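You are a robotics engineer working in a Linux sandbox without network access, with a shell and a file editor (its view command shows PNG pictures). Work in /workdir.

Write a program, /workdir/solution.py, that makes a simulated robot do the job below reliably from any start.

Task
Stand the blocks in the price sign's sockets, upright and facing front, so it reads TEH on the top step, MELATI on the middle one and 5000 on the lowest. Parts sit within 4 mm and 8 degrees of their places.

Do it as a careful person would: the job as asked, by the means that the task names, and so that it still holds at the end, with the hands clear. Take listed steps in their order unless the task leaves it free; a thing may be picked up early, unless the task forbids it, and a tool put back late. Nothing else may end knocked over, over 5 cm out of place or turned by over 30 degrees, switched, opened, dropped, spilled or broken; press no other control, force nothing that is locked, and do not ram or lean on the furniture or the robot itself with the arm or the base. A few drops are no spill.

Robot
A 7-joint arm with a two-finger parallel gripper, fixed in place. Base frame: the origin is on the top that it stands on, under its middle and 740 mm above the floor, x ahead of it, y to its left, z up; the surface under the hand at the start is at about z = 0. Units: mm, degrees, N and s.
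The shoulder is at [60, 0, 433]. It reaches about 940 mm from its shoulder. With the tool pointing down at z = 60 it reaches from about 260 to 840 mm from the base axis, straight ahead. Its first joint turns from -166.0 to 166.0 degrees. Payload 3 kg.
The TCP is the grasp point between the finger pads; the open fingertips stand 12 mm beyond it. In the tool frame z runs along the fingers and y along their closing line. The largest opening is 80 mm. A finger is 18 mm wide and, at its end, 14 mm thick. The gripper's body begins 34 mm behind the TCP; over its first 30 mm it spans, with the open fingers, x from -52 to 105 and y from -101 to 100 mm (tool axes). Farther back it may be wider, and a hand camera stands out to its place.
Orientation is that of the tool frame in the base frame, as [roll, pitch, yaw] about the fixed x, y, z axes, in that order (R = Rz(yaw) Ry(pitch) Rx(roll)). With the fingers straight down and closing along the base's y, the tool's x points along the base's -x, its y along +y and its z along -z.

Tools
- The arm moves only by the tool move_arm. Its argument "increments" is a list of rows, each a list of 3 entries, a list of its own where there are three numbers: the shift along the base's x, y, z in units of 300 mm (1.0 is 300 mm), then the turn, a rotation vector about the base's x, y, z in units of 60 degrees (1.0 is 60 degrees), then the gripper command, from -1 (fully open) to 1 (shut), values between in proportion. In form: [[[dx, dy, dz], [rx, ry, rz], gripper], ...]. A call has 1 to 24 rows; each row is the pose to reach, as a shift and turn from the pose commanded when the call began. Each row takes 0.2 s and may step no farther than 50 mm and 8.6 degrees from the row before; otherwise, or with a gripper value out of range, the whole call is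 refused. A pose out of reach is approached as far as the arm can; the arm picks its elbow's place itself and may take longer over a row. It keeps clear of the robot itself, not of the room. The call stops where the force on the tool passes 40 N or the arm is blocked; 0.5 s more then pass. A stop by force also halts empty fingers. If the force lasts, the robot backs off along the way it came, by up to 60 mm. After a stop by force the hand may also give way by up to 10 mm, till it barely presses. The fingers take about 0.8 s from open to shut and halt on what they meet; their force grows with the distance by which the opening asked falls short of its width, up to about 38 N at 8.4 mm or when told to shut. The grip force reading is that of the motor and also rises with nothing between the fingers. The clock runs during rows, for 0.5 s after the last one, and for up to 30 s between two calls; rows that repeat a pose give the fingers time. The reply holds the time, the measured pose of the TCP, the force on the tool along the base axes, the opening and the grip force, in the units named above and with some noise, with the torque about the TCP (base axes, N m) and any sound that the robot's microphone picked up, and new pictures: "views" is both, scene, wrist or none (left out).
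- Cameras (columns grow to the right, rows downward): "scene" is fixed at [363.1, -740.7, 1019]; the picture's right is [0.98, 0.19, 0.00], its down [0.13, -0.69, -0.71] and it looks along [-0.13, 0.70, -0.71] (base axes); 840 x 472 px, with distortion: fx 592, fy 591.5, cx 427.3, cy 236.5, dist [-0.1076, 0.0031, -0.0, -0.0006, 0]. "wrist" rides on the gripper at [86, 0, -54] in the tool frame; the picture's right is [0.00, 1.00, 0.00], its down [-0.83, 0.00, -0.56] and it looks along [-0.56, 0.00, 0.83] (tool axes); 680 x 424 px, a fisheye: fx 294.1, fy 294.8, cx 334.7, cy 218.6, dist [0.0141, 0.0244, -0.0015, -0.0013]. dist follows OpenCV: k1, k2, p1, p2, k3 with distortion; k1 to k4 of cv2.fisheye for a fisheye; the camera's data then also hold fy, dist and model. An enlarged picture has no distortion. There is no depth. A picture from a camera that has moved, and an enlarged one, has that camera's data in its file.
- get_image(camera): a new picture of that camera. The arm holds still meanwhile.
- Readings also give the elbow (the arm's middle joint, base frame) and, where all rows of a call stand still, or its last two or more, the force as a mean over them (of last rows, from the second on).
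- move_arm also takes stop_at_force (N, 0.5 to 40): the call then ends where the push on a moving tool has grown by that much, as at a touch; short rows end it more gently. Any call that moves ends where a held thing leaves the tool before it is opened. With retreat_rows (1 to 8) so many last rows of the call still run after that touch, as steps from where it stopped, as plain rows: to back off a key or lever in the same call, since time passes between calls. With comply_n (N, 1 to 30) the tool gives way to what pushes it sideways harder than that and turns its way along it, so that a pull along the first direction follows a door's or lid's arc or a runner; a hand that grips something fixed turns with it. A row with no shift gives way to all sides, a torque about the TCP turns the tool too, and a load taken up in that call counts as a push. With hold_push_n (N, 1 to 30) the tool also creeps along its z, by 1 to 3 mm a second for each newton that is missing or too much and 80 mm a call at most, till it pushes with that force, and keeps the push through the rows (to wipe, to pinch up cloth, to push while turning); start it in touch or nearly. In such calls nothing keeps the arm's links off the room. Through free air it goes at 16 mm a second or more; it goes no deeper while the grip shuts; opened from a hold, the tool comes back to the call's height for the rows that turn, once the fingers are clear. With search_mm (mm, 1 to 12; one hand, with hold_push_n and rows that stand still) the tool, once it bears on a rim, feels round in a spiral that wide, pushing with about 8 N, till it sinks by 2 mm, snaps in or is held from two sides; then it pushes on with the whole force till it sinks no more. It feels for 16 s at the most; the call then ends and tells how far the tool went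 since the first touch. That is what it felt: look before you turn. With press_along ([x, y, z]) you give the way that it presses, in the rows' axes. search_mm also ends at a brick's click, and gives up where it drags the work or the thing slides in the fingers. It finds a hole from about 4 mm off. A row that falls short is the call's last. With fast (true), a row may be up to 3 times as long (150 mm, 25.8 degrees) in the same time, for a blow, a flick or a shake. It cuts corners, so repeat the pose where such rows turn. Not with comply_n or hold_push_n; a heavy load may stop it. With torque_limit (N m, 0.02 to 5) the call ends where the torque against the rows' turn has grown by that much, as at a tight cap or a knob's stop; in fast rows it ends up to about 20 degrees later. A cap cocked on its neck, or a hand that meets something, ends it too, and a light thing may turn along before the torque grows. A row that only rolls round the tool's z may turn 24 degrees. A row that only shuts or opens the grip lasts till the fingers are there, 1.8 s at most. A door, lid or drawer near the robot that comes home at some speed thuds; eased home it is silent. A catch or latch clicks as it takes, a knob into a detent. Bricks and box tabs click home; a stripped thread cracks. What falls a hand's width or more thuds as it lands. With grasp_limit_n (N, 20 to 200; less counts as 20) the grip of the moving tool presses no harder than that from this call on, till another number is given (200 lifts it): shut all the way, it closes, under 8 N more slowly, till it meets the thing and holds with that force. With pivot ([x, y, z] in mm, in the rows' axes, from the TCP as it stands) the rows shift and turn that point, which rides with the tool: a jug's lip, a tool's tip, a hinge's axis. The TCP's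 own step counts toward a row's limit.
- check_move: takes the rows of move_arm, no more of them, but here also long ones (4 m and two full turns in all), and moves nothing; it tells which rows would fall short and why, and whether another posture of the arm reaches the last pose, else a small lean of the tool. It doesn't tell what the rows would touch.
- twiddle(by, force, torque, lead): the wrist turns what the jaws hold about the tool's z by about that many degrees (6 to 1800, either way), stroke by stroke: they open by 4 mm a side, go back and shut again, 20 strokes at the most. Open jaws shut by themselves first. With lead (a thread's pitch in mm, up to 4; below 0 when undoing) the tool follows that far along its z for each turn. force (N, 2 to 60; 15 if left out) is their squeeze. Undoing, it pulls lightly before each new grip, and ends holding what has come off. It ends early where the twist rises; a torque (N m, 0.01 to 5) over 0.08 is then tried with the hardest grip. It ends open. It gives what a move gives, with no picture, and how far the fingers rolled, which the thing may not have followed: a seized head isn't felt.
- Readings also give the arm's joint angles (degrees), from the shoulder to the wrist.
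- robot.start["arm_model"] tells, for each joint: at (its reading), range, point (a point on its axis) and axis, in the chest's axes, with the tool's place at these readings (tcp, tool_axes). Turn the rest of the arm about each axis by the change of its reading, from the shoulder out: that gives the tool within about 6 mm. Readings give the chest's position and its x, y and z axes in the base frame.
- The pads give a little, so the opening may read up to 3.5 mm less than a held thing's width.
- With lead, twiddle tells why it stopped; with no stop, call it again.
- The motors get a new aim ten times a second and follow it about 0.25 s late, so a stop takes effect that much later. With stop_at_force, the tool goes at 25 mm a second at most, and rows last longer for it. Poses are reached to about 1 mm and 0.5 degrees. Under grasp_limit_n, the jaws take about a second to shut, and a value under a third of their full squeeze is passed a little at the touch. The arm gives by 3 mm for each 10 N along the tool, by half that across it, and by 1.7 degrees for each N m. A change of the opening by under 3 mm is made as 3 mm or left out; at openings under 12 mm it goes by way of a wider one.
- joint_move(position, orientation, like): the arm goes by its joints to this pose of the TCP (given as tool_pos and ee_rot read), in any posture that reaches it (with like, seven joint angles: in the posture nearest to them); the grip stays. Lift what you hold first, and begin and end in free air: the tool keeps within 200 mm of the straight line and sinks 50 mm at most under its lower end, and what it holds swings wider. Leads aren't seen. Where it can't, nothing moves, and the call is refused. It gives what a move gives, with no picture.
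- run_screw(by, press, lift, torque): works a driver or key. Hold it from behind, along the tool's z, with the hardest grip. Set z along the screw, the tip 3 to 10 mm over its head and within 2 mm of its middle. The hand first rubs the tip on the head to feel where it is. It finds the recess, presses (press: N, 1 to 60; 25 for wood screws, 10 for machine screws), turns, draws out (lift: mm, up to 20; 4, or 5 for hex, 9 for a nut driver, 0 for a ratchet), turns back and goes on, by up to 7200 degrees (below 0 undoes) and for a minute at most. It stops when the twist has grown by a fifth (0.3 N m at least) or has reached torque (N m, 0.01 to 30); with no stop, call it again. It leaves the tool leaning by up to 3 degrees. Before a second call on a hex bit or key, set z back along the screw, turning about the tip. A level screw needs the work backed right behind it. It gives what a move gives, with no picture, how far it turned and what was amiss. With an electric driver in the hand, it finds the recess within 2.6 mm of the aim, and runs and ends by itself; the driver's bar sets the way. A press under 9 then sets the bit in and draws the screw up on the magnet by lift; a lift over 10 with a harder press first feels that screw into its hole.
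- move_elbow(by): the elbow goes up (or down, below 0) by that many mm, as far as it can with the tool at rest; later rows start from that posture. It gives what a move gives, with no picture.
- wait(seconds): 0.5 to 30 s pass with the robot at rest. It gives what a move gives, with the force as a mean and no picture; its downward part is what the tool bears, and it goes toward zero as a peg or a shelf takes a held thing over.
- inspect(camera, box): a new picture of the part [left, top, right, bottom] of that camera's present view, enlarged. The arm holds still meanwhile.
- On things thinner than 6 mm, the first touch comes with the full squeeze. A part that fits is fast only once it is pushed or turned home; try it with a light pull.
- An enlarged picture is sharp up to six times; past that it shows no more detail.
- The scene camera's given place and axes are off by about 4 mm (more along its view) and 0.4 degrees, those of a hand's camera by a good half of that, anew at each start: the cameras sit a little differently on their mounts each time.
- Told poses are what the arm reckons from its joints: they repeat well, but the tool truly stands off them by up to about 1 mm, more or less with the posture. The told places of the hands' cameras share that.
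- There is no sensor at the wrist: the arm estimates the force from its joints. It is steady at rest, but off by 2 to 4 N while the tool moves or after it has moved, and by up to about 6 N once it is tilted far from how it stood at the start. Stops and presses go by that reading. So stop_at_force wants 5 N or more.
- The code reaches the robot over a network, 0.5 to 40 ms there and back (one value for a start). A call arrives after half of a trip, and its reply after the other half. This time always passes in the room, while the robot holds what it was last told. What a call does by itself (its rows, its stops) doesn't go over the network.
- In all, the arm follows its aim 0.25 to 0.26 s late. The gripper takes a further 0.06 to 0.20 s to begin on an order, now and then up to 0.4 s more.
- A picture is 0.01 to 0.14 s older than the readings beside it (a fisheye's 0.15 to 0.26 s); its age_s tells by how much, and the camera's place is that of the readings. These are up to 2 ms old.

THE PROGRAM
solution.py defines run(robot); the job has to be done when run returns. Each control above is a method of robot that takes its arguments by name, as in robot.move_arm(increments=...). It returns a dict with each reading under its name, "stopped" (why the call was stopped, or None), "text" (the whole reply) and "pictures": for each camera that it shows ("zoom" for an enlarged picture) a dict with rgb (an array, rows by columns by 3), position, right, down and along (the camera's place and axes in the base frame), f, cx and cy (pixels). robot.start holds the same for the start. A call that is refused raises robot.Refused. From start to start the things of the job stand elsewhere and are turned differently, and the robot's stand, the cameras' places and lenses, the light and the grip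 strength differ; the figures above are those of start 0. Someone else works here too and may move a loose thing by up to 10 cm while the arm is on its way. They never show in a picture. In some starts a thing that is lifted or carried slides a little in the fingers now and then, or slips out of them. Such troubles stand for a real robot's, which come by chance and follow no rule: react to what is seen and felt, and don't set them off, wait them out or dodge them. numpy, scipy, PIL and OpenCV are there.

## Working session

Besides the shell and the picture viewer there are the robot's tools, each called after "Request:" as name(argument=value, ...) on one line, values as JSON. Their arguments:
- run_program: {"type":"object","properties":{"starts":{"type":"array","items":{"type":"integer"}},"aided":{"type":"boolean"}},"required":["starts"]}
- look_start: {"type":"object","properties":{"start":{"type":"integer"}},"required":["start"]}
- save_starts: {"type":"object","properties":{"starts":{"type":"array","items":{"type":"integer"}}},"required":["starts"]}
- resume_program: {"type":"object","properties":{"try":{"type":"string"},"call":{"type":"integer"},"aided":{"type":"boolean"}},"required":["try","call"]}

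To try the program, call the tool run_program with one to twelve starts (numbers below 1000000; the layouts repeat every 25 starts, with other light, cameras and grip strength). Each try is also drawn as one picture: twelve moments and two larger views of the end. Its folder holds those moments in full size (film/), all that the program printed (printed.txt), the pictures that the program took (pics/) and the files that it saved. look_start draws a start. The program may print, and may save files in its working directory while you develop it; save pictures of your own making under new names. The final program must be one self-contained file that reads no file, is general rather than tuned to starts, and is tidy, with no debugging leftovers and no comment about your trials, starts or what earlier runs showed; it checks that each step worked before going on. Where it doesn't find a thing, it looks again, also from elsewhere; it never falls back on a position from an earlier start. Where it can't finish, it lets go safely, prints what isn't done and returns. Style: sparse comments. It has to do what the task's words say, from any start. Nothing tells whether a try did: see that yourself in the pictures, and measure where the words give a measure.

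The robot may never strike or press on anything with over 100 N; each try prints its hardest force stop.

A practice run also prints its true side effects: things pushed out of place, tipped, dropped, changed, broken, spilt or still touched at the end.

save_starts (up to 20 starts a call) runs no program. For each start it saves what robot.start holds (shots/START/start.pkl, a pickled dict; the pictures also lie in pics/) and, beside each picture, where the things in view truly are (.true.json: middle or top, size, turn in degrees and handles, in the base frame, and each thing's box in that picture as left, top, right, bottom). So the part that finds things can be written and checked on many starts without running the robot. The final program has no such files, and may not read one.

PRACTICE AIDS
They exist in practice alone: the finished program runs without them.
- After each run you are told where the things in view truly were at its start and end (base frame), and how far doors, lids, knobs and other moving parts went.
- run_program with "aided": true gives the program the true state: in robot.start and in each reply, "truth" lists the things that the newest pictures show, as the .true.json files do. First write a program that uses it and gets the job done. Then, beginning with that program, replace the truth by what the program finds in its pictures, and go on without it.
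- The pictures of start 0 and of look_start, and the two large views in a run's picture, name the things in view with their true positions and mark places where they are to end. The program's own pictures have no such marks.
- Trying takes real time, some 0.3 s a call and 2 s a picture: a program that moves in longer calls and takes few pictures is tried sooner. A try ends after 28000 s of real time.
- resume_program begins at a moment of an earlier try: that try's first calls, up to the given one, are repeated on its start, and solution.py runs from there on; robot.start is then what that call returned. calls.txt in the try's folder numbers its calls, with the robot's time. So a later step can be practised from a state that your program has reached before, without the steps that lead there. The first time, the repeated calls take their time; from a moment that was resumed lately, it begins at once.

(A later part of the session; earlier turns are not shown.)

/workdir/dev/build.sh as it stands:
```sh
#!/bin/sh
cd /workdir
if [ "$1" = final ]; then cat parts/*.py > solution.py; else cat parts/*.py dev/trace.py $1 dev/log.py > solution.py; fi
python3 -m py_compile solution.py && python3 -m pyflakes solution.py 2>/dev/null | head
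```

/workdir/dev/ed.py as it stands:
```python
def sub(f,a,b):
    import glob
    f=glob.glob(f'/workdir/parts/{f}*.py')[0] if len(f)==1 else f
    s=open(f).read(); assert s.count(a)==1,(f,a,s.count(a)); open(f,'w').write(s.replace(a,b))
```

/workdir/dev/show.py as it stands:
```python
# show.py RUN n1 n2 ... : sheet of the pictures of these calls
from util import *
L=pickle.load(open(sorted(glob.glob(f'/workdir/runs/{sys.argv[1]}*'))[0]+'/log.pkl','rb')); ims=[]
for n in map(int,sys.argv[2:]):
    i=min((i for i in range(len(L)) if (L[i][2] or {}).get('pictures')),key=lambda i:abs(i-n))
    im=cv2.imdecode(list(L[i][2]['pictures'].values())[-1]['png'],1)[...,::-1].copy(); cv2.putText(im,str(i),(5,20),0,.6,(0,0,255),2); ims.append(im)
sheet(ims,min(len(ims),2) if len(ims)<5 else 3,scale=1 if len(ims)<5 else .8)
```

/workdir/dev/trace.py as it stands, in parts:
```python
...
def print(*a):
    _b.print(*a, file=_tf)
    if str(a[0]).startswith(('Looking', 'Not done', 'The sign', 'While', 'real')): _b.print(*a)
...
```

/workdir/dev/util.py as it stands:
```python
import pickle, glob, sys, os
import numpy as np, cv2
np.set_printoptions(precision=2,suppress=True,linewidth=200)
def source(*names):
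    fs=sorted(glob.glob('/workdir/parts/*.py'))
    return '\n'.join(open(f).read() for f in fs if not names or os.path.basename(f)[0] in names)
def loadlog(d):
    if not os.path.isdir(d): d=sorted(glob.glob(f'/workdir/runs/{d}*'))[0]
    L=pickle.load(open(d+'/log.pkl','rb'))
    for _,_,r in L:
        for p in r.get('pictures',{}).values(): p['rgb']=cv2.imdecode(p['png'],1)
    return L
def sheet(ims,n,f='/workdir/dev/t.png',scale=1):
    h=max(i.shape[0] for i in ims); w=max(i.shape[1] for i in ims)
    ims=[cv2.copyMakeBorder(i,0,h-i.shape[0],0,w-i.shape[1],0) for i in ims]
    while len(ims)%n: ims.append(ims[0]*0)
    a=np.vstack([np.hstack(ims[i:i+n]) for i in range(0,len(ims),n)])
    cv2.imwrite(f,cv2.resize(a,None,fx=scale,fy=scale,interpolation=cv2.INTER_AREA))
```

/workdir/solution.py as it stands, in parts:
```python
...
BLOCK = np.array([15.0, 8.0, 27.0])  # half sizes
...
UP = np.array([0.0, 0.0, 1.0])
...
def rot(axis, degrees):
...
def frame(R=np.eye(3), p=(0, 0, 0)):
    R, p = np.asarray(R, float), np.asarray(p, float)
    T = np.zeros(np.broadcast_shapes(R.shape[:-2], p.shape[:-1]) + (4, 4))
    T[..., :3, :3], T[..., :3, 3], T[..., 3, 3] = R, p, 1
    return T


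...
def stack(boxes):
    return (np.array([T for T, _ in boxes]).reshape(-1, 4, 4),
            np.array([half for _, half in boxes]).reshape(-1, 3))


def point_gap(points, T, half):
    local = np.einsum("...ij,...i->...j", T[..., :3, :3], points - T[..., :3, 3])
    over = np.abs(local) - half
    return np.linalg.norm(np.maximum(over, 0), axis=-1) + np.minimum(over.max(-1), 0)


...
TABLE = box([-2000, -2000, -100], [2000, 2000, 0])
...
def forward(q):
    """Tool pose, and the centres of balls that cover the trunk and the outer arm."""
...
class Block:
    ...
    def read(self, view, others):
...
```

```bash
cd /workdir; dev/build.sh final; awk 'length>120 {print FILENAME": "FNR": "length}' parts/*.py; python3 - <<'E'
import re,ast
src=open('/workdir/solution.py').read()
t=ast.parse(src)
names=set()
for n in ast.walk(t):
    if isinstance(n,(ast.FunctionDef,ast.ClassDef)): names.add(n.name)
for n in t.body:
    if isinstance(n,ast.Assign):
        for x in ast.walk(n.targets[0]):
            if isinstance(x,ast.Name): names.add(x.id)
for k in sorted(names):
    c=len(re.findall(r'\b'+k+r'\b',src))
    if c<2: print(k,c)
E
grep -n "#" solution.py | grep -v -- "------"
```

```text
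parts/c_vision.py: 272: 121
parts/f_plan.py: 137: 121
parts/f_plan.py: 152: 123
run 1
10:# Frames of blocks and stand: x in reading direction, y to the back, z up. Units: mm, degrees.
11:ROWS = ("5000", "MELATI", "TEH")  # lowest step first: the palm overhangs the steps above
12:BLOCK = np.array([15.0, 8.0, 27.0])  # half sizes
297:# Materials by log(R/G) and log(B/G), counted from the table's own values, and their spread.
301:SHEEN = np.array([-0.1, 0.21], np.float32)  # the stand's varnish shifts its tint by up to this, either way
303:GRADES = 32  # per spread, in the bytes that tell how far a pixel is off a material
432:        self.gloss = gloss  # a face seen at a lower cosine than this mirrors its surroundings
472:# The same for things that are known to be there and are seen from close by.
612:SURE_OF_BLOCK, SURE_OF_STAND = 0.55, 0.35  # least evidence across any axis
679:        self.backed = False  # its blank back has been seen: the pose is right, but maybe upside down
826:        if score(best) < 0.85:  # it may lean, with a corner in a socket or on a rail
895:LEVEL = 155.0  # the hand travels above this, clear of anything that may stand or be put on the table
1073:PLAYS = {16.0: 0, 7.0: 25}  # how much wider than the block the jaws open, and its cost
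1075:SHORT = 5.0  # where the palm has no room, a block is let go this much short of the socket's floor
1107:        self.thorough = thorough  # tries every grasp, not only the best one from each direction
1258:# Poses for pictures of the whole table: bearings, tilt, radius and height. Later ones serve when a thing isn't found.
1262:SOCKET_ATTEMPTS = 4  # before a block is set down and gripped anew
1270:        self.failures = []  # tool poses at which something went wrong
1273:        self.attempts = 0  # to get rid of the held block
1274:        self.rest = None  # where the held block is to be set down, if not in a socket
1409:        for low in (False, True):  # the stand is measured best from above, the block against the stand
1437:        if self.scene.socket_of(block) is not None:  # feeling for the socket may have shifted the stand
1552:        scene.clutter = [(T, half - spare_room) for T, half in scene.clutter]  # the cloth's boxes are generous
```

```bash
cd /workdir/dev; python3 show.py 031_start303 201 207 212 215
```

```text
(no output)
```

View /workdir/dev/t.png

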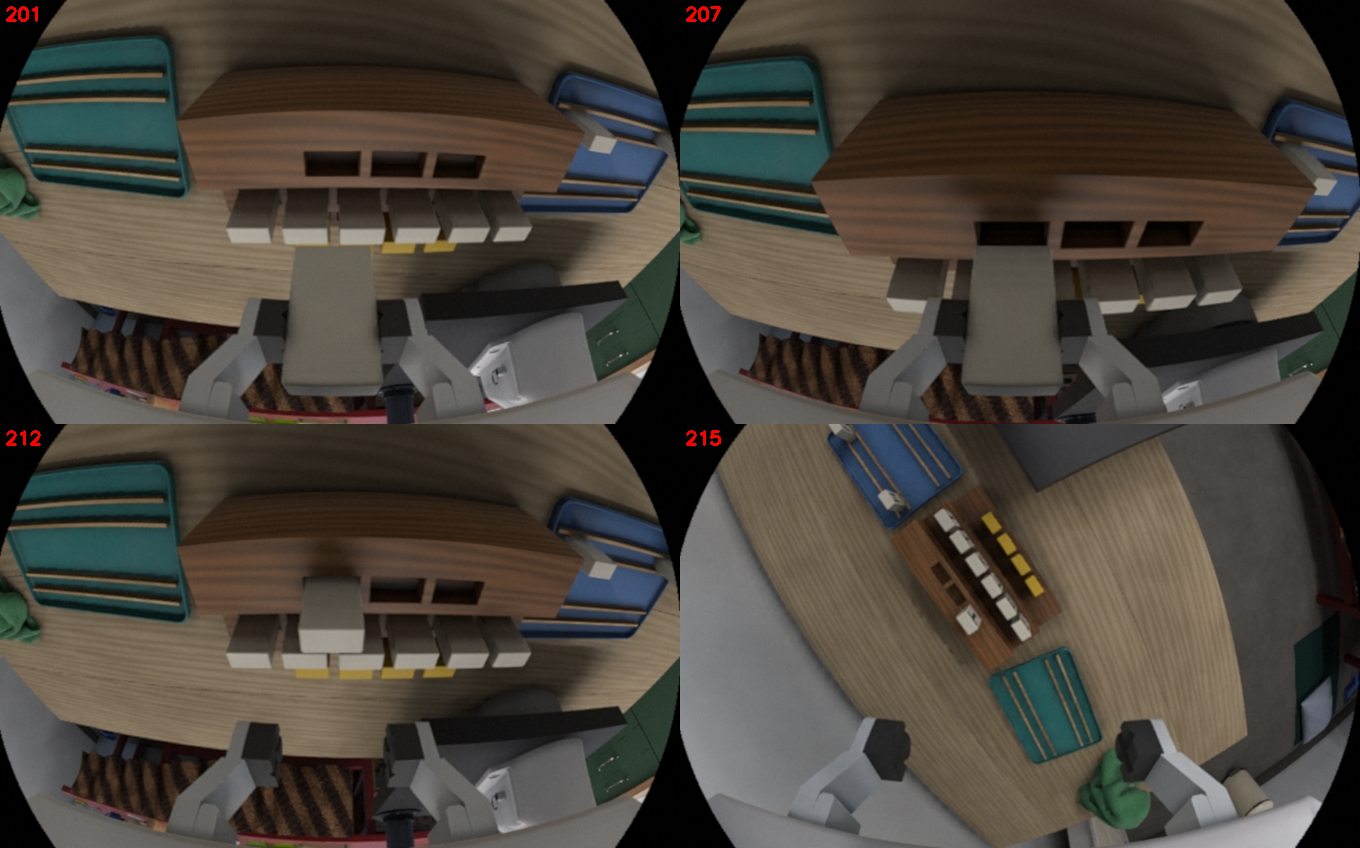

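```bash
cd /workdir/dev; python3 - <<'E'
from ed import sub
sub('g', '''"a block didn't stay where it was put"''', '''"a block doesn't show clearly where it was put"''')
sub('c', '''STROKES = {"T": [[-9, 11, 9, 11], [0, 11, 0, -11]], "L": [[-7, 11, -7, -11, 8, -11]], "I": [[0, 11, 0, -11]],
           "E": [[8, 10, -7, 10, -7, -10, 8, -10], [-7, 0, 6, 0]], "A": [[-8, -9, 0, 9, 8, -9], [-5, -4, 5, -4]],
           "H": [[-7, 9, -7, -9], [7, 9, 7, -9], [-7, 0, 7, 0]], "M": [[-8, -8, -8, 8, -6, 8, 0, -8, 6, 8, 8, 8, 8, -8]],
''', '''STROKES = {"T": [[-9, 11, 9, 11], [0, 11, 0, -11]],
           "E": [[8, 10, -7, 10, -7, -10, 8, -10], [-7, 0, 6, 0]],
           "H": [[-7, 9, -7, -9], [7, 9, 7, -9], [-7, 0, 7, 0]],
           "M": [[-8, -8, -8, 8, -6, 8, 0, -8, 6, 8, 8, 8, 8, -8]],
           "L": [[-7, 11, -7, -11, 8, -11]],
           "A": [[-8, -9, 0, 9, 8, -9], [-5, -4, 5, -4]],
           "I": [[0, 11, 0, -11]],
''')
sub('f', '''        room = point_gap(cells[:, None] + 10 * UP, *stack([part for part in self.obstacles if part is not TABLE])).min(1)
''', '''        things = stack([part for part in self.obstacles if part is not TABLE])
        room = point_gap(cells[:, None] + 10 * UP, *things).min(1)
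''')
sub('f', '''            here = [frame(rot(2, yaw) @ R, spot + UP * (np.abs(R[2]) @ BLOCK)) for R in RESTS for yaw in range(0, 360, 45)]
''', '''            here = [frame(rot(2, yaw) @ R, spot + UP * (np.abs(R[2]) @ BLOCK))
                    for R in RESTS for yaw in range(0, 360, 45)]
''')
sub('e', '''        T, halfway = forward(q)[0], (self.joints + q) / 2
        try:
            reply = self.robot.joint_move(position=T[:3, 3].tolist(), like=q.tolist(), orientation=Rotation.from_matrix(
                T[:3, :3]).as_euler("xyz", degrees=True).tolist())
''', '''        T, halfway = forward(q)[0], (self.joints + q) / 2
        angles = Rotation.from_matrix(T[:3, :3]).as_euler("xyz", degrees=True)
        try:
            reply = self.robot.joint_move(position=T[:3, 3].tolist(), orientation=angles.tolist(), like=q.tolist())
''')
sub('g', '''if sum(np.linalg.norm(spot - seen) < 45 for seen in visited) == 0]''', '''if all(np.linalg.norm(spot - seen) >= 45 for seen in visited)]''')
E
cd ..; dev/build.sh final; awk 'length>120 {print FILENAME": "FNR": "length}' solution.py; wc -l solution.py; grep -n "open(\|pickle\|truth\|import" solution.py; pgrep -af "mc.py"; rm -rf dev/parts_v6; cp -r parts dev/parts_v6
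```

```text
1611 solution.py
2:import functools
3:import itertools
5:import cv2
6:import numpy as np
7:from scipy.sparse.csgraph import dijkstra
8:from scipy.spatial.transform import Rotation
```

Request:
run_program(starts=[400,402,404,405,406,410])

```text
start 400: the program ran to its end; ended at 517 s after 263 calls; force stops 0; side effects: none; picture: runs/032_start400/film.png
truly, at the start (base frame, mm): stepped sign stand middle [315.0, 190.0, 45.0], turned -90.0 degrees; letter block middle [251.0, -78.0, 31.0], turned -87.0 degrees; letter block middle [244.0, 452.0, 31.0], turned -94.0 degrees; letter block middle [333.0, -17.0, 31.0], turned -87.0 degrees; letter block middle [333.0, 503.0, 31.0], turned -94.0 degrees; letter block middle [341.0, -190.0, 31.0], turned -87.0 degrees; letter block middle [253.0, 568.0, 31.0], turned -94.0 degrees; letter block middle [253.0, -136.0, 31.0], turned -87.0 degrees; letter block middle [324.0, 388.0, 31.0], turned -94.0 degrees; letter block middle [336.0, -74.0, 31.0], turned -87.0 degrees; number block middle [337.0, 561.0, 31.0], turned -94.0 degrees; number block middle [248.0, 510.0, 31.0], turned -94.0 degrees; number block middle [256.0, -194.0, 31.0], turned -87.0 degrees; number block middle [329.0, 446.0, 31.0], turned -94.0 degrees; teal letter tray middle [291.0, 477.0, 7.0], turned -94.0 degrees; green t-shirt middle [267.0, 752.0, 37.0], its own corners (two of the hem, then the upper outer ends) [[257.0, 669.0, 2.0], [239.0, 759.0, 2.0], [368.0, 769.0, 1.0], [192.0, 695.0, 1.0]], the middle of its top edge [336.0, 840.0, 7.0], 17% lying open
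truly, at the end (base frame, mm): stepped sign stand middle [315.0, 190.0, 45.0], turned -90.0 degrees; letter block middle [357.0, 227.0, 105.0], turned -90.0 degrees; letter block middle [306.0, 246.0, 73.0], turned -90.0 degrees; letter block middle [357.0, 152.0, 105.0], turned -90.0 degrees; letter block middle [307.0, 284.0, 73.0], turned -90.0 degrees; letter block middle [356.0, 189.0, 105.0], turned -90.0 degrees; letter block middle [307.0, 209.0, 73.0], turned -90.0 degrees; letter block middle [307.0, 170.0, 73.0], turned -90.0 degrees; letter block middle [307.0, 133.0, 73.0], turned -90.0 degrees; letter block middle [307.0, 95.0, 73.0], turned -90.0 degrees; number block middle [257.0, 247.0, 41.0], turned -90.0 degrees; number block middle [257.0, 171.0, 41.0], turned -90.0 degrees; number block middle [257.0, 133.0, 41.0], turned -90.0 degrees; number block middle [257.0, 209.0, 41.0], turned -90.0 degrees; teal letter tray middle [291.0, 477.0, 7.0], turned -94.0 degrees; blue letter tray middle [297.0, -105.0, 7.0], turned -87.0 degrees
The sign reads TEH MELATI 5000.

start 402: the program ran to its end; ended at 531 s after 263 calls; force stops 0; side effects: none; picture: runs/032_start402/film.png
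truly, at the start (base frame, mm): stepped sign stand middle [487.0, 58.0, 45.0], turned -135.0 degrees; letter block middle [274.0, -89.0, 31.0], turned -134.0 degrees; letter block middle [622.0, 273.0, 31.0], turned -142.0 degrees; letter block middle [375.0, -106.0, 31.0], turned -134.0 degrees; letter block middle [720.0, 242.0, 31.0], turned -142.0 degrees; letter block middle [255.0, -232.0, 31.0], turned -134.0 degrees; letter block middle [713.0, 345.0, 31.0], turned -142.0 degrees; letter block middle [234.0, -132.0, 31.0], turned -134.0 degrees; letter block middle [629.0, 171.0, 31.0], turned -142.0 degrees; letter block middle [335.0, -148.0, 31.0], turned -134.0 degrees; number block middle [766.0, 278.0, 31.0], turned -142.0 degrees; number block middle [668.0, 309.0, 31.0], turned -142.0 degrees; number block middle [194.0, -174.0, 31.0], turned -134.0 degrees; number block middle [675.0, 206.0, 31.0], turned -142.0 degrees; blue letter tray middle [286.0, -142.0, 7.0], turned -134.0 degrees; teal letter tray middle [673.0, 256.0, 7.0], turned -142.0 degrees
truly, at the end (base frame, mm): stepped sign stand middle [486.0, 58.0, 45.0], turned -135.0 degrees; letter block middle [543.0, 56.0, 105.0], turned -135.0 degrees; letter block middle [520.0, 105.0, 73.0], turned -135.0 degrees; letter block middle [489.0, 2.0, 105.0], turned -135.0 degrees; letter block middle [547.0, 131.0, 73.0], turned -135.0 degrees; letter block middle [515.0, 29.0, 105.0], turned -135.0 degrees; letter block middle [494.0, 77.0, 73.0], turned -135.0 degrees; letter block middle [467.0, 50.0, 73.0], turned -134.0 degrees; letter block middle [441.0, 23.0, 73.0], turned -135.0 degrees; letter block middle [414.0, -3.0, 73.0], turned -135.0 degrees; number block middle [485.0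, 140.0, 41.0], turned -135.0 degrees; number block middle [432.0, 86.0, 41.0], turned -135.0 degrees; number block middle [405.0, 59.0, 41.0], turned -134.0 degrees; number block middle [458.0, 113.0, 41.0], turned -135.0 degrees; teal letter tray middle [673.0, 256.0, 7.0], turned -142.0 degrees; blue letter tray middle [286.0, -141.0, 7.0], turned -134.0 degrees
The sign reads TEH MELATI 5000.

start 404: the program ran to its end; ended at 821 s after 389 calls; force stops 0; side effects: none; picture: runs/032_start404/film.png
truly, at the start (base frame, mm): stepped sign stand middle [470.0, 63.0, 45.0], turned -135.0 degrees; letter block middle [271.0, -93.0, 31.0], turned -131.0 degrees; letter block middle [628.0, 270.0, 31.0], turned -130.0 degrees; letter block middle [373.0, -104.0, 31.0], turned -131.0 degrees; letter block middle [730.0, 259.0, 31.0], turned -130.0 degrees; letter block middle [260.0, -236.0, 31.0], turned -131.0 degrees; letter block middle [703.0, 358.0, 31.0], turned -130.0 degrees; letter block middle [233.0, -137.0, 31.0], turned -131.0 degrees; letter block middle [655.0, 170.0, 31.0], turned -130.0 degrees; letter block middle [335.0, -148.0, 31.0], turned -131.0 degrees; number block middle [767.0, 303.0, 31.0], turned -130.0 degrees; number block middle [665.0, 314.0, 31.0], turned -130.0 degrees; number block middle [195.0, -181.0, 31.0], turned -131.0 degrees; number block middle [692.0, 215.0, 31.0], turned -130.0 degrees; blue letter tray middle [286.0, -144.0, 7.0], turned -131.0 degrees; teal letter tray middle [681.0, 263.0, 7.0], turned -130.0 degrees
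truly, at the end (base frame, mm): stepped sign stand middle [470.0, 63.0, 45.0], turned -135.0 degrees; letter block middle [527.0, 59.0, 105.0], turned -136.0 degrees; letter block middle [505.0, 108.0, 73.0], turned -135.0 degrees; letter block middle [472.0, 6.0, 105.0], turned -136.0 degrees; letter block middle [532.0, 134.0, 73.0], turned -136.0 degrees; letter block middle [499.0, 32.0, 105.0], turned -136.0 degrees; letter block middle [478.0, 81.0, 73.0], turned -136.0 degrees; letter block middle [451.0, 55.0, 73.0], turned -136.0 degrees; letter block middle [424.0, 29.0, 73.0], turned -135.0 degrees; letter block middle [397.0, 1.0, 73.0], turned -135.0 degrees; number block middle [470.0, 143.0, 41.0], turned -136.0 degrees; number block middle [416.0, 90.0, 41.0], turned -135.0 degrees; number block middle [389.0, 64.0, 41.0], turned -135.0 degrees; number block middle [442.0, 117.0, 41.0], turned -135.0 degrees; blue letter tray middle [286.0, -144.0, 7.0], turned -131.0 degrees; teal letter tray middle [681.0, 263.0, 7.0], turned -130.0 degrees
Looking again: the hand met something on its way to a block.
Looking again: the block has slipped out of the fingers.
Looking again: the block has slipped out of the fingers.
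Looking again: the hand met something on its way to a block.
The sign reads TEH MELATI 5000.

start 405: the program ran to its end; ended at 625 s after 309 calls; force stops 0; side effects: none; picture: runs/032_start405/film.png
truly, at the start (base frame, mm): stepped sign stand middle [497.0, 60.0, 45.0], turned -129.0 degrees; letter block middle [272.0, -80.0, 31.0], turned -128.0 degrees; letter block middle [648.0, 311.0, 31.0], turned -147.0 degrees; letter block middle [375.0, -87.0, 31.0], turned -128.0 degrees; letter block middle [743.0, 272.0, 31.0], turned -147.0 degrees; letter block middle [267.0, -223.0, 31.0], turned -128.0 degrees; letter block middle [744.0, 375.0, 31.0], turned -147.0 degrees; letter block middle [236.0, -125.0, 31.0], turned -128.0 degrees; letter block middle [646.0, 208.0, 31.0], turned -147.0 degrees; letter block middle [339.0, -132.0, 31.0], turned -128.0 degrees; number block middle [791.0, 304.0, 31.0], turned -147.0 degrees; number block middle [696.0, 343.0, 31.0], turned -147.0 degrees; number block middle [200.0, -171.0, 31.0], turned -128.0 degrees; number block middle [694.0, 240.0, 31.0], turned -147.0 degrees; blue letter tray middle [289.0, -130.0, 7.0], turned -128.0 degrees
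truly, at the end (base frame, mm): stepped sign stand middle [497.0, 60.0, 45.0], turned -129.0 degrees; letter block middle [553.0, 64.0, 105.0], turned -129.0 degrees; letter block middle [526.0, 110.0, 73.0], turned -129.0 degrees; letter block middle [505.0, 4.0, 105.0], turned -129.0 degrees; letter block middle [550.0, 139.0, 73.0], turned -129.0 degrees; letter block middle [529.0, 34.0, 105.0], turned -129.0 degrees; letter block middle [502.0, 80.0, 73.0], turned -129.0 degrees; letter block middle [479.0, 51.0, 73.0], turned -129.0 degrees; letter block middle [455.0, 22.0, 73.0], turned -129.0 degrees; letter block middle [431.0, -8.0, 73.0], turned -129.0 degrees; number block middle [488.0, 141.0, 41.0], turned -129.0 degrees; number block middle [439.0, 82.0, 41.0], turned -129.0 degrees; number block middle [416.0, 53.0, 41.0], turned -129.0 degrees; number block middle [464.0, 111.0, 41.0], turned -129.0 degrees; blue letter tray middle [289.0, -130.0, 7.0], turned -128.0 degrees; teal letter tray middle [697.0, 290.0, 7.0], turned -147.0 degrees
Looking again: the hand met something on its way to a block.
The sign reads TEH MELATI 5000.

start 406: the program ran to its end; ended at 513 s after 273 calls; force stops 0; side effects: none; picture: runs/032_start406/film.png
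truly, at the start (base frame, mm): stepped sign stand middle [309.0, 200.0, 45.0], turned -85.0 degrees; letter block middle [256.0, -79.0, 31.0], turned -86.0 degrees; letter block middle [291.0, 470.0, 31.0], turned -87.0 degrees; letter block middle [337.0, -15.0, 31.0], turned -86.0 degrees; letter block middle [373.0, 533.0, 31.0], turned -87.0 degrees; letter block middle [350.0, -188.0, 31.0], turned -86.0 degrees; letter block middle [285.0, 586.0, 31.0], turned -87.0 degrees; letter block middle [261.0, -136.0, 31.0], turned -86.0 degrees; letter block middle [379.0, 417.0, 31.0], turned -87.0 degrees; letter block middle [341.0, -72.0, 31.0], turned -86.0 degrees; number block middle [370.0, 591.0, 31.0], turned -87.0 degrees; number block middle [288.0, 528.0, 31.0], turned -87.0 degrees; number block middle [265.0, -194.0, 31.0], turned -86.0 degrees; number block middle [376.0, 475.0, 31.0], turned -87.0 degrees; blue letter tray middle [303.0, -104.0, 7.0], turned -86.0 degrees
truly, at the end (base frame, mm): stepped sign stand middle [309.0, 200.0, 45.0], turned -85.0 degrees; letter block middle [347.0, 240.0, 105.0], turned -85.0 degrees; letter block middle [296.0, 256.0, 73.0], turned -86.0 degrees; letter block middle [353.0, 166.0, 105.0], turned -85.0 degrees; letter block middle [292.0, 294.0, 73.0], turned -85.0 degrees; letter block middle [350.0, 202.0, 105.0], turned -86.0 degrees; letter block middle [299.0, 218.0, 73.0], turned -86.0 degrees; letter block middle [302.0, 180.0, 73.0], turned -86.0 degrees; letter block middle [305.0, 143.0, 73.0], turned -86.0 degrees; letter block middle [308.0, 104.0, 73.0], turned -86.0 degrees; number block middle [246.0, 251.0, 41.0], turned -85.0 degrees; number block middle [252.0, 176.0, 41.0],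 turned -85.0 degrees; number block middle [256.0, 138.0, 41.0], turned -86.0 degrees; number block middle [249.0, 214.0, 41.0], turned -85.0 degrees; teal letter tray middle [330.0, 499.0, 7.0], turned -84.0 degrees; blue letter tray middle [303.0, -104.0, 7.0], turned -86.0 degrees
The sign reads TEH MELATI 5000.

start 410: the program ran to its end; ended at 585 s after 294 calls; force stops 0; side effects: none; picture: runs/032_start410/film.png
truly, at the start (base frame, mm): stepped sign stand middle [497.0, 59.0, 45.0], turned -133.0 degrees; letter block middle [262.0, -96.0, 31.0], turned -129.0 degrees; letter block middle [668.0, 298.0, 31.0], turned -149.0 degrees; letter block middle [365.0, -104.0, 31.0], turned -129.0 degrees; letter block middle [762.0, 255.0, 31.0], turned -149.0 degrees; letter block middle [256.0, -239.0, 31.0], turned -129.0 degrees; letter block middle [768.0, 358.0, 31.0], turned -149.0 degrees; letter block middle [226.0, -141.0, 31.0], turned -129.0 degrees; letter block middle [662.0, 195.0, 31.0], turned -149.0 degrees; letter block middle [328.0, -149.0, 31.0], turned -129.0 degrees; number block middle [811.0, 285.0, 31.0], turned -149.0 degrees; number block middle [718.0, 328.0, 31.0], turned -149.0 degrees; number block middle [190.0, -186.0, 31.0], turned -129.0 degrees; number block middle [712.0, 225.0, 31.0], turned -149.0 degrees; blue letter tray middle [279.0, -147.0, 7.0], turned -129.0 degrees
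truly, at the end (base frame, mm): stepped sign stand middle [497.0, 59.0, 45.0], turned -133.0 degrees; letter block middle [554.0, 58.0, 105.0], turned -133.0 degrees; letter block middle [530.0, 106.0, 73.0], turned -133.0 degrees; letter block middle [502.0, 2.0, 105.0], turned -133.0 degrees; letter block middle [556.0, 134.0, 73.0], turned -133.0 degrees; letter block middle [528.0, 31.0, 105.0], turned -133.0 degrees; letter block middle [504.0, 78.0, 73.0], turned -135.0 degrees; letter block middle [478.0, 50.0, 73.0], turned -133.0 degrees; letter block middle [452.0, 23.0, 73.0], turned -133.0 degrees; letter block middle [427.0, -5.0, 73.0], turned -133.0 degrees; number block middle [494.0, 140.0, 41.0], turned -133.0 degrees; number block middle [442.0, 84.0, 41.0], turned -133.0 degrees; number block middle [416.0, 57.0, 41.0], turned -133.0 degrees; number block middle [467.0, 112.0, 41.0], turned -133.0 degrees; blue letter tray middle [279.0, -147.0, 7.0], turned -129.0 degrees; teal letter tray middle [716.0, 274.0, 7.0], turned -149.0 degrees
Looking again: the hand met something on its way to a block.
The sign reads TEH MELATI 5000.
```

```bash
cd /workdir; ls runs/032_start405; head -c 1500 runs/032_start405/calls.txt; echo; sed -n 15,50p runs/032_start405/calls.txt | cut -c1-330
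```

```text
calls.txt
film
film.png
pics
printed.txt
solution.py
1 3.1 s joint_move
2 3.8 s move_arm
3 6.3 s joint_move
4 7.0 s move_arm
5 9.5 s joint_move
6 10.2 s move_arm
7 13.5 s joint_move
8 14.2 s move_arm
9 17.9 s joint_move
10 18.6 s move_arm
11 21.1 s inspect
12 23.6 s inspect
13 25.4 s inspect
14 33.2 s joint_move
15 34.0 s move_arm
16 34.0 s inspect
17 38.5 s joint_move
18 41.9 s joint_move
19 43.3 s move_arm
20 43.4 s inspect
21 53.4 s move_arm
22 56.9 s joint_move
23 57.6 s move_arm
24 64.2 s move_arm
25 65.4 s move_arm
26 67.3 s move_arm
27 70.3 s joint_move
28 71.1 s move_arm
29 76.8 s move_arm
30 77.6 s move_arm
31 79.0 s move_arm
32 80.5 s move_arm
33 81.4 s move_arm
34 83.3 s move_arm
35 84.0 s move_arm
36 87.2 s move_arm
37 89.5 s joint_move
38 90.2 s move_arm
39 96.8 s move_arm
40 98.0 s move_arm
41 99.9 s move_arm
42 102.2 s joint_move
43 103.0 s move_arm
44 108.8 s move_arm
45 109.5 s move_arm
46 110.9 s move_arm
47 112.5 s move_arm
48 113.5 s move_arm
49 115.2 s move_arm
50 115.9 s move_arm
51 118.8 s move_arm
52 121.5 s joint_move
53 122.2 s move_arm
54 128.8 s move_arm
55 130.0 s move_arm
56 131.9 s move_arm
57 134.8 s joint_move
58 135.5 s move_arm
59 141.3 s move_arm
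60 142.0 s move_arm
61 143.4 s move_arm
62 144.9 s move_arm
63 146.3 s move_arm
64 148.0 s move_arm
65 148.7 s move_arm
66 150.9 s move_arm
67 151.7 s joint_move
68 152.4 s move_arm
69 158.7 s move_arm
70 159.8 s move_arm
71 161.5 s move_arm
72 162.4 s joint_move
73 163.1 s move_arm
74 168.9 s move_arm
75 169.6 s move_arm
76 170.9 s move_arm
77 172.7
15 34.0 s move_arm
16 34.0 s inspect
17 38.5 s joint_move
18 41.9 s joint_move
19 43.3 s move_arm
20 43.4 s inspect
21 53.4 s move_arm
22 56.9 s joint_move
23 57.6 s move_arm
24 64.2 s move_arm
25 65.4 s move_arm
26 67.3 s move_arm
27 70.3 s joint_move
28 71.1 s move_arm
29 76.8 s move_arm
30 77.6 s move_arm
31 79.0 s move_arm
32 80.5 s move_arm
33 81.4 s move_arm
34 83.3 s move_arm
35 84.0 s move_arm
36 87.2 s move_arm
37 89.5 s joint_move
38 90.2 s move_arm
39 96.8 s move_arm
40 98.0 s move_arm
41 99.9 s move_arm
42 102.2 s joint_move
43 103.0 s move_arm
44 108.8 s move_arm
45 109.5 s move_arm
46 110.9 s move_arm
47 112.5 s move_arm
48 113.5 s move_arm
49 115.2 s move_arm
50 115.9 s move_arm
```

View /workdir/runs/032_start404/film.png

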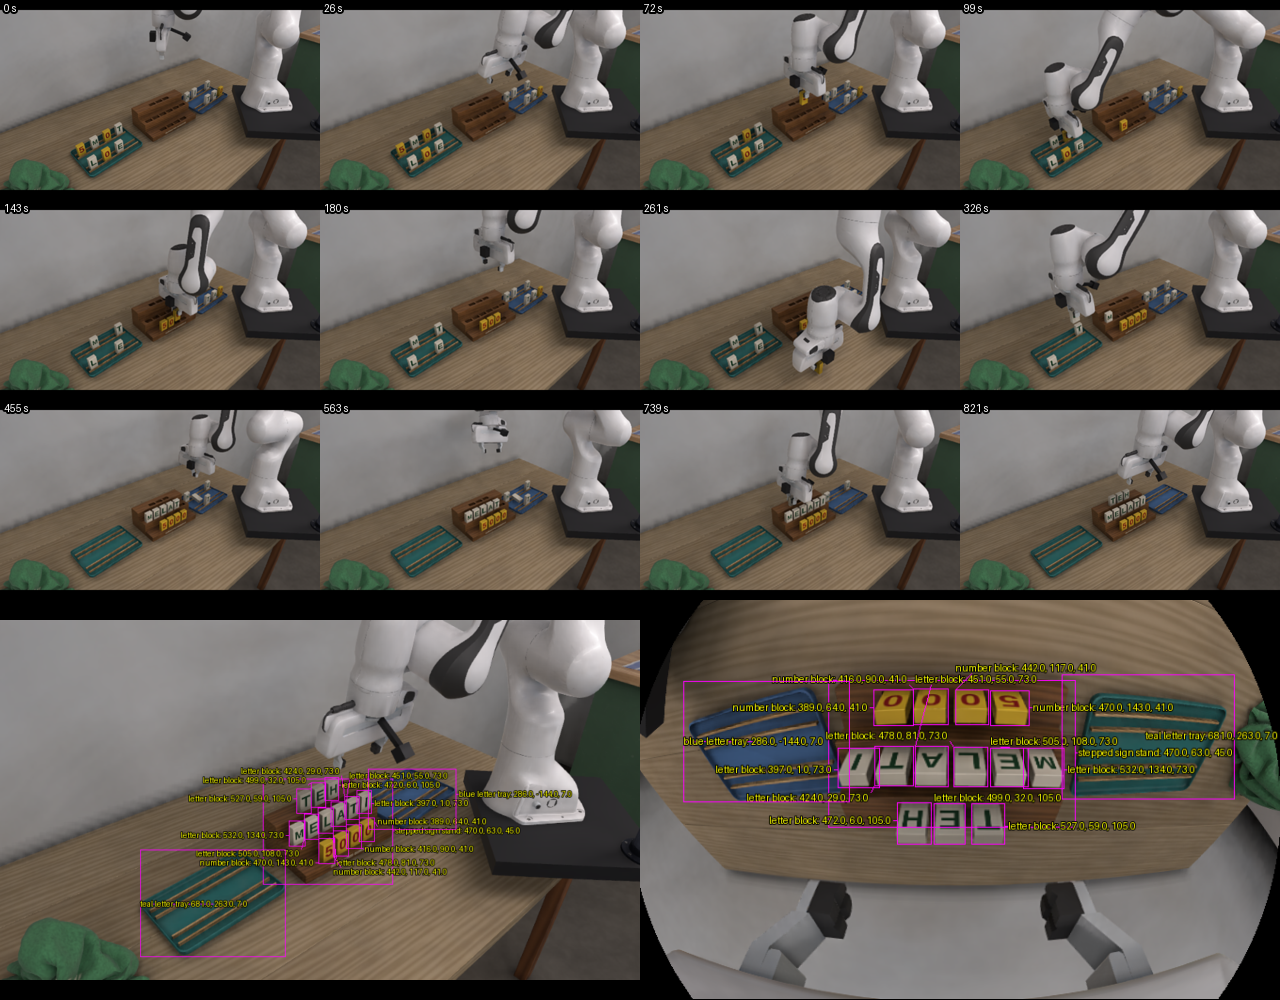

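```bash
cd /workdir; dev/build.sh; wc -l solution.py
```

```text
1683 solution.py
```

Request:
run_program(starts=[404,405,410])

```text
start 404: the program ran to its end; ended at 584 s after 288 calls; force stops 0; side effects: none; picture: runs/033_start404/film.png
truly, at the start (base frame, mm): stepped sign stand middle [470.0, 63.0, 45.0], turned -135.0 degrees; letter block middle [271.0, -93.0, 31.0], turned -131.0 degrees; letter block middle [628.0, 270.0, 31.0], turned -130.0 degrees; letter block middle [373.0, -104.0, 31.0], turned -131.0 degrees; letter block middle [730.0, 259.0, 31.0], turned -130.0 degrees; letter block middle [260.0, -236.0, 31.0], turned -131.0 degrees; letter block middle [703.0, 358.0, 31.0], turned -130.0 degrees; letter block middle [233.0, -137.0, 31.0], turned -131.0 degrees; letter block middle [655.0, 170.0, 31.0], turned -130.0 degrees; letter block middle [335.0, -148.0, 31.0], turned -131.0 degrees; number block middle [767.0, 303.0, 31.0], turned -130.0 degrees; number block middle [665.0, 314.0, 31.0], turned -130.0 degrees; number block middle [195.0, -181.0, 31.0], turned -131.0 degrees; number block middle [692.0, 215.0, 31.0], turned -130.0 degrees; blue letter tray middle [286.0, -144.0, 7.0], turned -131.0 degrees; teal letter tray middle [681.0, 263.0, 7.0], turned -130.0 degrees
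truly, at the end (base frame, mm): stepped sign stand middle [470.0, 63.0, 45.0], turned -135.0 degrees; letter block middle [526.0, 59.0, 105.0], turned -136.0 degrees; letter block middle [505.0, 108.0, 73.0], turned -136.0 degrees; letter block middle [472.0, 6.0, 105.0], turned -135.0 degrees; letter block middle [532.0, 135.0, 73.0], turned -136.0 degrees; letter block middle [499.0, 32.0, 105.0], turned -136.0 degrees; letter block middle [477.0, 81.0, 73.0], turned -135.0 degrees; letter block middle [451.0, 55.0, 73.0], turned -135.0 degrees; letter block middle [424.0, 29.0, 73.0], turned -136.0 degrees; letter block middle [397.0, 2.0, 73.0], turned -135.0 degrees; number block middle [469.0, 144.0, 41.0], turned -135.0 degrees; number block middle [415.0, 90.0, 41.0], turned -136.0 degrees; number block middle [389.0, 64.0, 41.0], turned -135.0 degrees; number block middle [442.0, 117.0, 41.0], turned -135.0 degrees; blue letter tray middle [286.0, -144.0, 7.0], turned -131.0 degrees; teal letter tray middle [681.0, 263.0, 7.0], turned -130.0 degrees
Looking again: the hand met something on its way to a block.
The sign reads TEH MELATI 5000.
real 909 s, cpu 94 s, 238 MB

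start 405: the program ran to its end; ended at 626 s after 308 calls; force stops 0; side effects: none; picture: runs/033_start405/film.png
truly, at the start (base frame, mm): stepped sign stand middle [497.0, 60.0, 45.0], turned -129.0 degrees; letter block middle [272.0, -80.0, 31.0], turned -128.0 degrees; letter block middle [648.0, 311.0, 31.0], turned -147.0 degrees; letter block middle [375.0, -87.0, 31.0], turned -128.0 degrees; letter block middle [743.0, 272.0, 31.0], turned -147.0 degrees; letter block middle [267.0, -223.0, 31.0], turned -128.0 degrees; letter block middle [744.0, 375.0, 31.0], turned -147.0 degrees; letter block middle [236.0, -125.0, 31.0], turned -128.0 degrees; letter block middle [646.0, 208.0, 31.0], turned -147.0 degrees; letter block middle [339.0, -132.0, 31.0], turned -128.0 degrees; number block middle [791.0, 304.0, 31.0], turned -147.0 degrees; number block middle [696.0, 343.0, 31.0], turned -147.0 degrees; number block middle [200.0, -171.0, 31.0], turned -128.0 degrees; number block middle [694.0, 240.0, 31.0], turned -147.0 degrees; blue letter tray middle [289.0, -130.0, 7.0], turned -128.0 degrees
truly, at the end (base frame, mm): stepped sign stand middle [497.0, 60.0, 45.0], turned -129.0 degrees; letter block middle [553.0, 63.0, 105.0], turned -129.0 degrees; letter block middle [527.0, 109.0, 73.0], turned -129.0 degrees; letter block middle [506.0, 4.0, 105.0], turned -129.0 degrees; letter block middle [551.0, 139.0, 73.0], turned -129.0 degrees; letter block middle [530.0, 33.0, 105.0], turned -129.0 degrees; letter block middle [503.0, 79.0, 73.0], turned -129.0 degrees; letter block middle [479.0, 49.0, 73.0], turned -129.0 degrees; letter block middle [455.0, 21.0, 73.0], turned -129.0 degrees; letter block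 middle [431.0, -9.0, 73.0], turned -129.0 degrees; number block middle [488.0, 141.0, 41.0], turned -129.0 degrees; number block middle [440.0, 82.0, 41.0], turned -129.0 degrees; number block middle [417.0, 52.0, 41.0], turned -129.0 degrees; number block middle [464.0, 111.0, 41.0], turned -129.0 degrees; blue letter tray middle [289.0, -130.0, 7.0], turned -128.0 degrees; teal letter tray middle [696.0, 290.0, 7.0], turned -147.0 degrees
Looking again: the hand met something on its way to a block.
The sign reads TEH MELATI 5000.
real 969 s, cpu 107 s, 252 MB

start 410: the program ran to its end; ended at 588 s after 293 calls; force stops 0; side effects: none; picture: runs/033_start410/film.png
truly, at the start (base frame, mm): stepped sign stand middle [497.0, 59.0, 45.0], turned -133.0 degrees; letter block middle [262.0, -96.0, 31.0], turned -129.0 degrees; letter block middle [668.0, 298.0, 31.0], turned -149.0 degrees; letter block middle [365.0, -104.0, 31.0], turned -129.0 degrees; letter block middle [762.0, 255.0, 31.0], turned -149.0 degrees; letter block middle [256.0, -239.0, 31.0], turned -129.0 degrees; letter block middle [768.0, 358.0, 31.0], turned -149.0 degrees; letter block middle [226.0, -141.0, 31.0], turned -129.0 degrees; letter block middle [662.0, 195.0, 31.0], turned -149.0 degrees; letter block middle [328.0, -149.0, 31.0], turned -129.0 degrees; number block middle [811.0, 285.0, 31.0], turned -149.0 degrees; number block middle [718.0, 328.0, 31.0], turned -149.0 degrees; number block middle [190.0, -186.0, 31.0], turned -129.0 degrees; number block middle [712.0, 225.0, 31.0], turned -149.0 degrees; blue letter tray middle [279.0, -147.0, 7.0], turned -129.0 degrees
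truly, at the end (base frame, mm): stepped sign stand middle [497.0, 59.0, 45.0], turned -133.0 degrees; letter block middle [554.0, 59.0, 105.0], turned -133.0 degrees; letter block middle [529.0, 107.0, 73.0], turned -133.0 degrees; letter block middle [502.0, 3.0, 105.0], turned -133.0 degrees; letter block middle [556.0, 134.0, 73.0], turned -133.0 degrees; letter block middle [528.0, 30.0, 105.0], turned -133.0 degrees; letter block middle [503.0, 78.0, 73.0], turned -134.0 degrees; letter block middle [478.0, 50.0, 73.0], turned -133.0 degrees; letter block middle [452.0, 23.0, 73.0], turned -133.0 degrees; letter block middle [427.0, -5.0, 73.0], turned -133.0 degrees; number block middle [493.0, 141.0, 41.0], turned -133.0 degrees; number block middle [442.0, 85.0, 41.0], turned -133.0 degrees; number block middle [415.0, 57.0, 41.0], turned -133.0 degrees; number block middle [467.0, 112.0, 41.0], turned -133.0 degrees; blue letter tray middle [279.0, -146.0, 7.0], turned -129.0 degrees; teal letter tray middle [716.0, 274.0, 7.0], turned -149.0 degrees
Looking again: the hand met something on its way to a block.
The sign reads TEH MELATI 5000.
real 925 s, cpu 101 s, 256 MB
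```

```bash
cd /workdir; dev/build.sh final; python3 dev/sum.py 033_start404 033_start405 033_start410; cat dev/calls.py; cat dev/log.py
```

```text
===== 033_start404 refused 4 looks 10 surveys 3
[66] pick t=146 0 [ 196. -181.   31.] cost 120 x [ 0.  0. 21.] tilt 10 play 16 q [ -94.   -4.   23.  167. -142.  -11.  -69.] rest [400. 340.  27.] y-45.0 up[0.0, 0.0, 1.0]
   after [66] pick t=146 0 [ 196. -181.   31.] cost 120 x [ 0.  0. 21.] tilt 10 play 16 q [ -94.   -4.   23.  167. -142
Looking again: the hand met something on its way to a block.
[94] pick t=200 0 [ 196. -181.   31.] cost 137 x [ 0.  0. 21.] tilt 30 play 16 q [-40.  -8. -11. 167.  -8.  50.  -3.] rest [400. 340.  27.] y-45.0 up[0.0, 0.0, 1.0]
The sign reads TEH MELATI 5000.
real 909 s, cpu 94 s, 238 MB
least evidence refit/stand/held [0.89, 0.64, 0.57]
===== 033_start405 refused 4 looks 10 surveys 3
[68] pick t=151 0 [ 200. -170.   31.] cost 130 x [ 0.  0. 21.] tilt 10 play 16 q [ -82.   -5.   14.  167. -144.  -11.  -66.] rest [380. 360.  27.] y-45.0 up[0.0, 0.0, 1.0]
   after [68] pick t=151 0 [ 200. -170.   31.] cost 130 x [ 0.  0. 21.] tilt 10 play 16 q [ -82.   -5.   14.  167. -144
Looking again: the hand met something on its way to a block.
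[98] pick t=211 0 [ 201. -170.   31.] cost 142 x [ 0.  0. 21.] tilt 30 play 16 q [-38.  -8. -10. 168.  -8.  50.  -3.] rest [380. 360.  27.] y-45.0 up[0.0, 0.0, 1.0]
[130]   refit 0 True [-2.1 -2.5  5.9 -0.1  2.6 -0.1] ev [0.98, 0.94, 0.95]
[133]   refit 0 True [ 2.4  1.6 -5.9  0.1 -2.6 -0. ] ev [0.95, 0.88, 0.92]
The sign reads TEH MELATI 5000.
real 969 s, cpu 107 s, 252 MB
least evidence refit/stand/held [0.87, 0.59, 0.58]
===== 033_start410 refused 4 looks 10 surveys 3
[68] pick t=150 0 [ 190. -186.   31.] cost 122 x [ 0.  0. 21.] tilt 10 play 16 q [ -97.   -4.   23.  167. -140.  -12.  -75.] rest [400. 340.  27.] y-45.0 up[0.0, 0.0, 1.0]
   after [68] pick t=150 0 [ 190. -186.   31.] cost 122 x [ 0.  0. 21.] tilt 10 play 16 q [ -97.   -4.   23.  167. -140
Looking again: the hand met something on its way to a block.
[98] pick t=208 0 [ 189. -186.   31.] cost 133 y [6. 0. 8.] tilt 60 play 16 q [-63.  11. -19. 158.  44.  71.   6.] rest [400. 340.  27.] y-45.0 up[0.0, 0.0, 1.0]
The sign reads TEH MELATI 5000.
real 925 s, cpu 101 s, 256 MB
least evidence refit/stand/held [0.91, 0.77, 0.53]
# calls.py RUN a b [a b ...]: the calls of a try
from util import *
L=pickle.load(open(sorted(glob.glob(f'/workdir/runs/{sys.argv[1]}*'))[0]+'/log.pkl','rb'))
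np.set_printoptions(precision=1)
def show(i):
    n,kw,r=L[i]; k=dict(kw); inc=k.pop('increments',None)
    if r is None: print(i,n,'REFUSED',np.array(kw.get('position',0)),np.array(kw.get('like',0)).round()); return
    print(i,n[:5],'%d %s %s g%.2f'%(len(inc),np.array(inc[-1][0])*300,np.array(inc[-1][1])*60,inc[-1][2]) if inc else '',{a:b for a,b in k.items() if a not in('like','orientation','position')} or '','->',r.get('tool_pos'),'F',r.get('wrist_force'),'w',r.get('grip_width'),'q',np.array(r.get('joint angles',[])).round().astype(int),'like %s'%np.array(kw['like']).round().astype(int) if 'like' in kw else '',(r.get('stopped') or '')[:110],[l[:200] for l in r['text'].split('\n') if 'reach' in l or 'short' in l or 'sound' in l] or '')
a=list(map(int,sys.argv[2:]))
for lo,hi in zip(a[::2],a[1::2]):
    for i in range(lo,hi+1): show(i)
    print()

# ---- development only: records every call
import pickle as _pk, time as _tm
def _packed(r):
    return dict(r, pictures={k: dict({a: b for a, b in p.items() if a != 'rgb'}, png=cv2.imencode('.png', p['rgb'])[1]) for k, p in r.get('pictures', {}).items()})
class _Log:
    def __init__(s, robot):
        s._r = robot; s.start = robot.start; s.Refused = robot.Refused; s.calls = [('start', {}, _packed(robot.start))]; s.n = 0
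    def __getattr__(s, name):
        f = getattr(s._r, name)
        def call(**kw):
            s.n += 1
            try:
                r = f(**kw)
            except s.Refused as e:
                s.calls.append((name, kw, None)); print('   REFUSED', name, e); raise
            s.calls.append((name, kw, _packed(r)))
            if r.get('stopped') or 'sound' in r['text']:
                print('   [%d] %s t=%s STOPPED: %s' % (s.n, name, r.get('t'), (r.get('stopped') or '')[:60]), [l for l in r['text'].split('\n') if 'sound' in l])
            return r
        return call
_run = run
def run(robot):
    global LOG
    LOG = _Log(robot); t0 = _tm.time(); c0 = _tm.process_time()
    try:
        _run(LOG)
    finally:
        print('real %.0f s, cpu %.0f s, %d MB' % (_tm.time() - t0, _tm.process_time() - c0, __import__('resource').getrusage(0).ru_maxrss // 1024))
        _pk.dump(LOG.calls, open('log.pkl', 'wb'))
```

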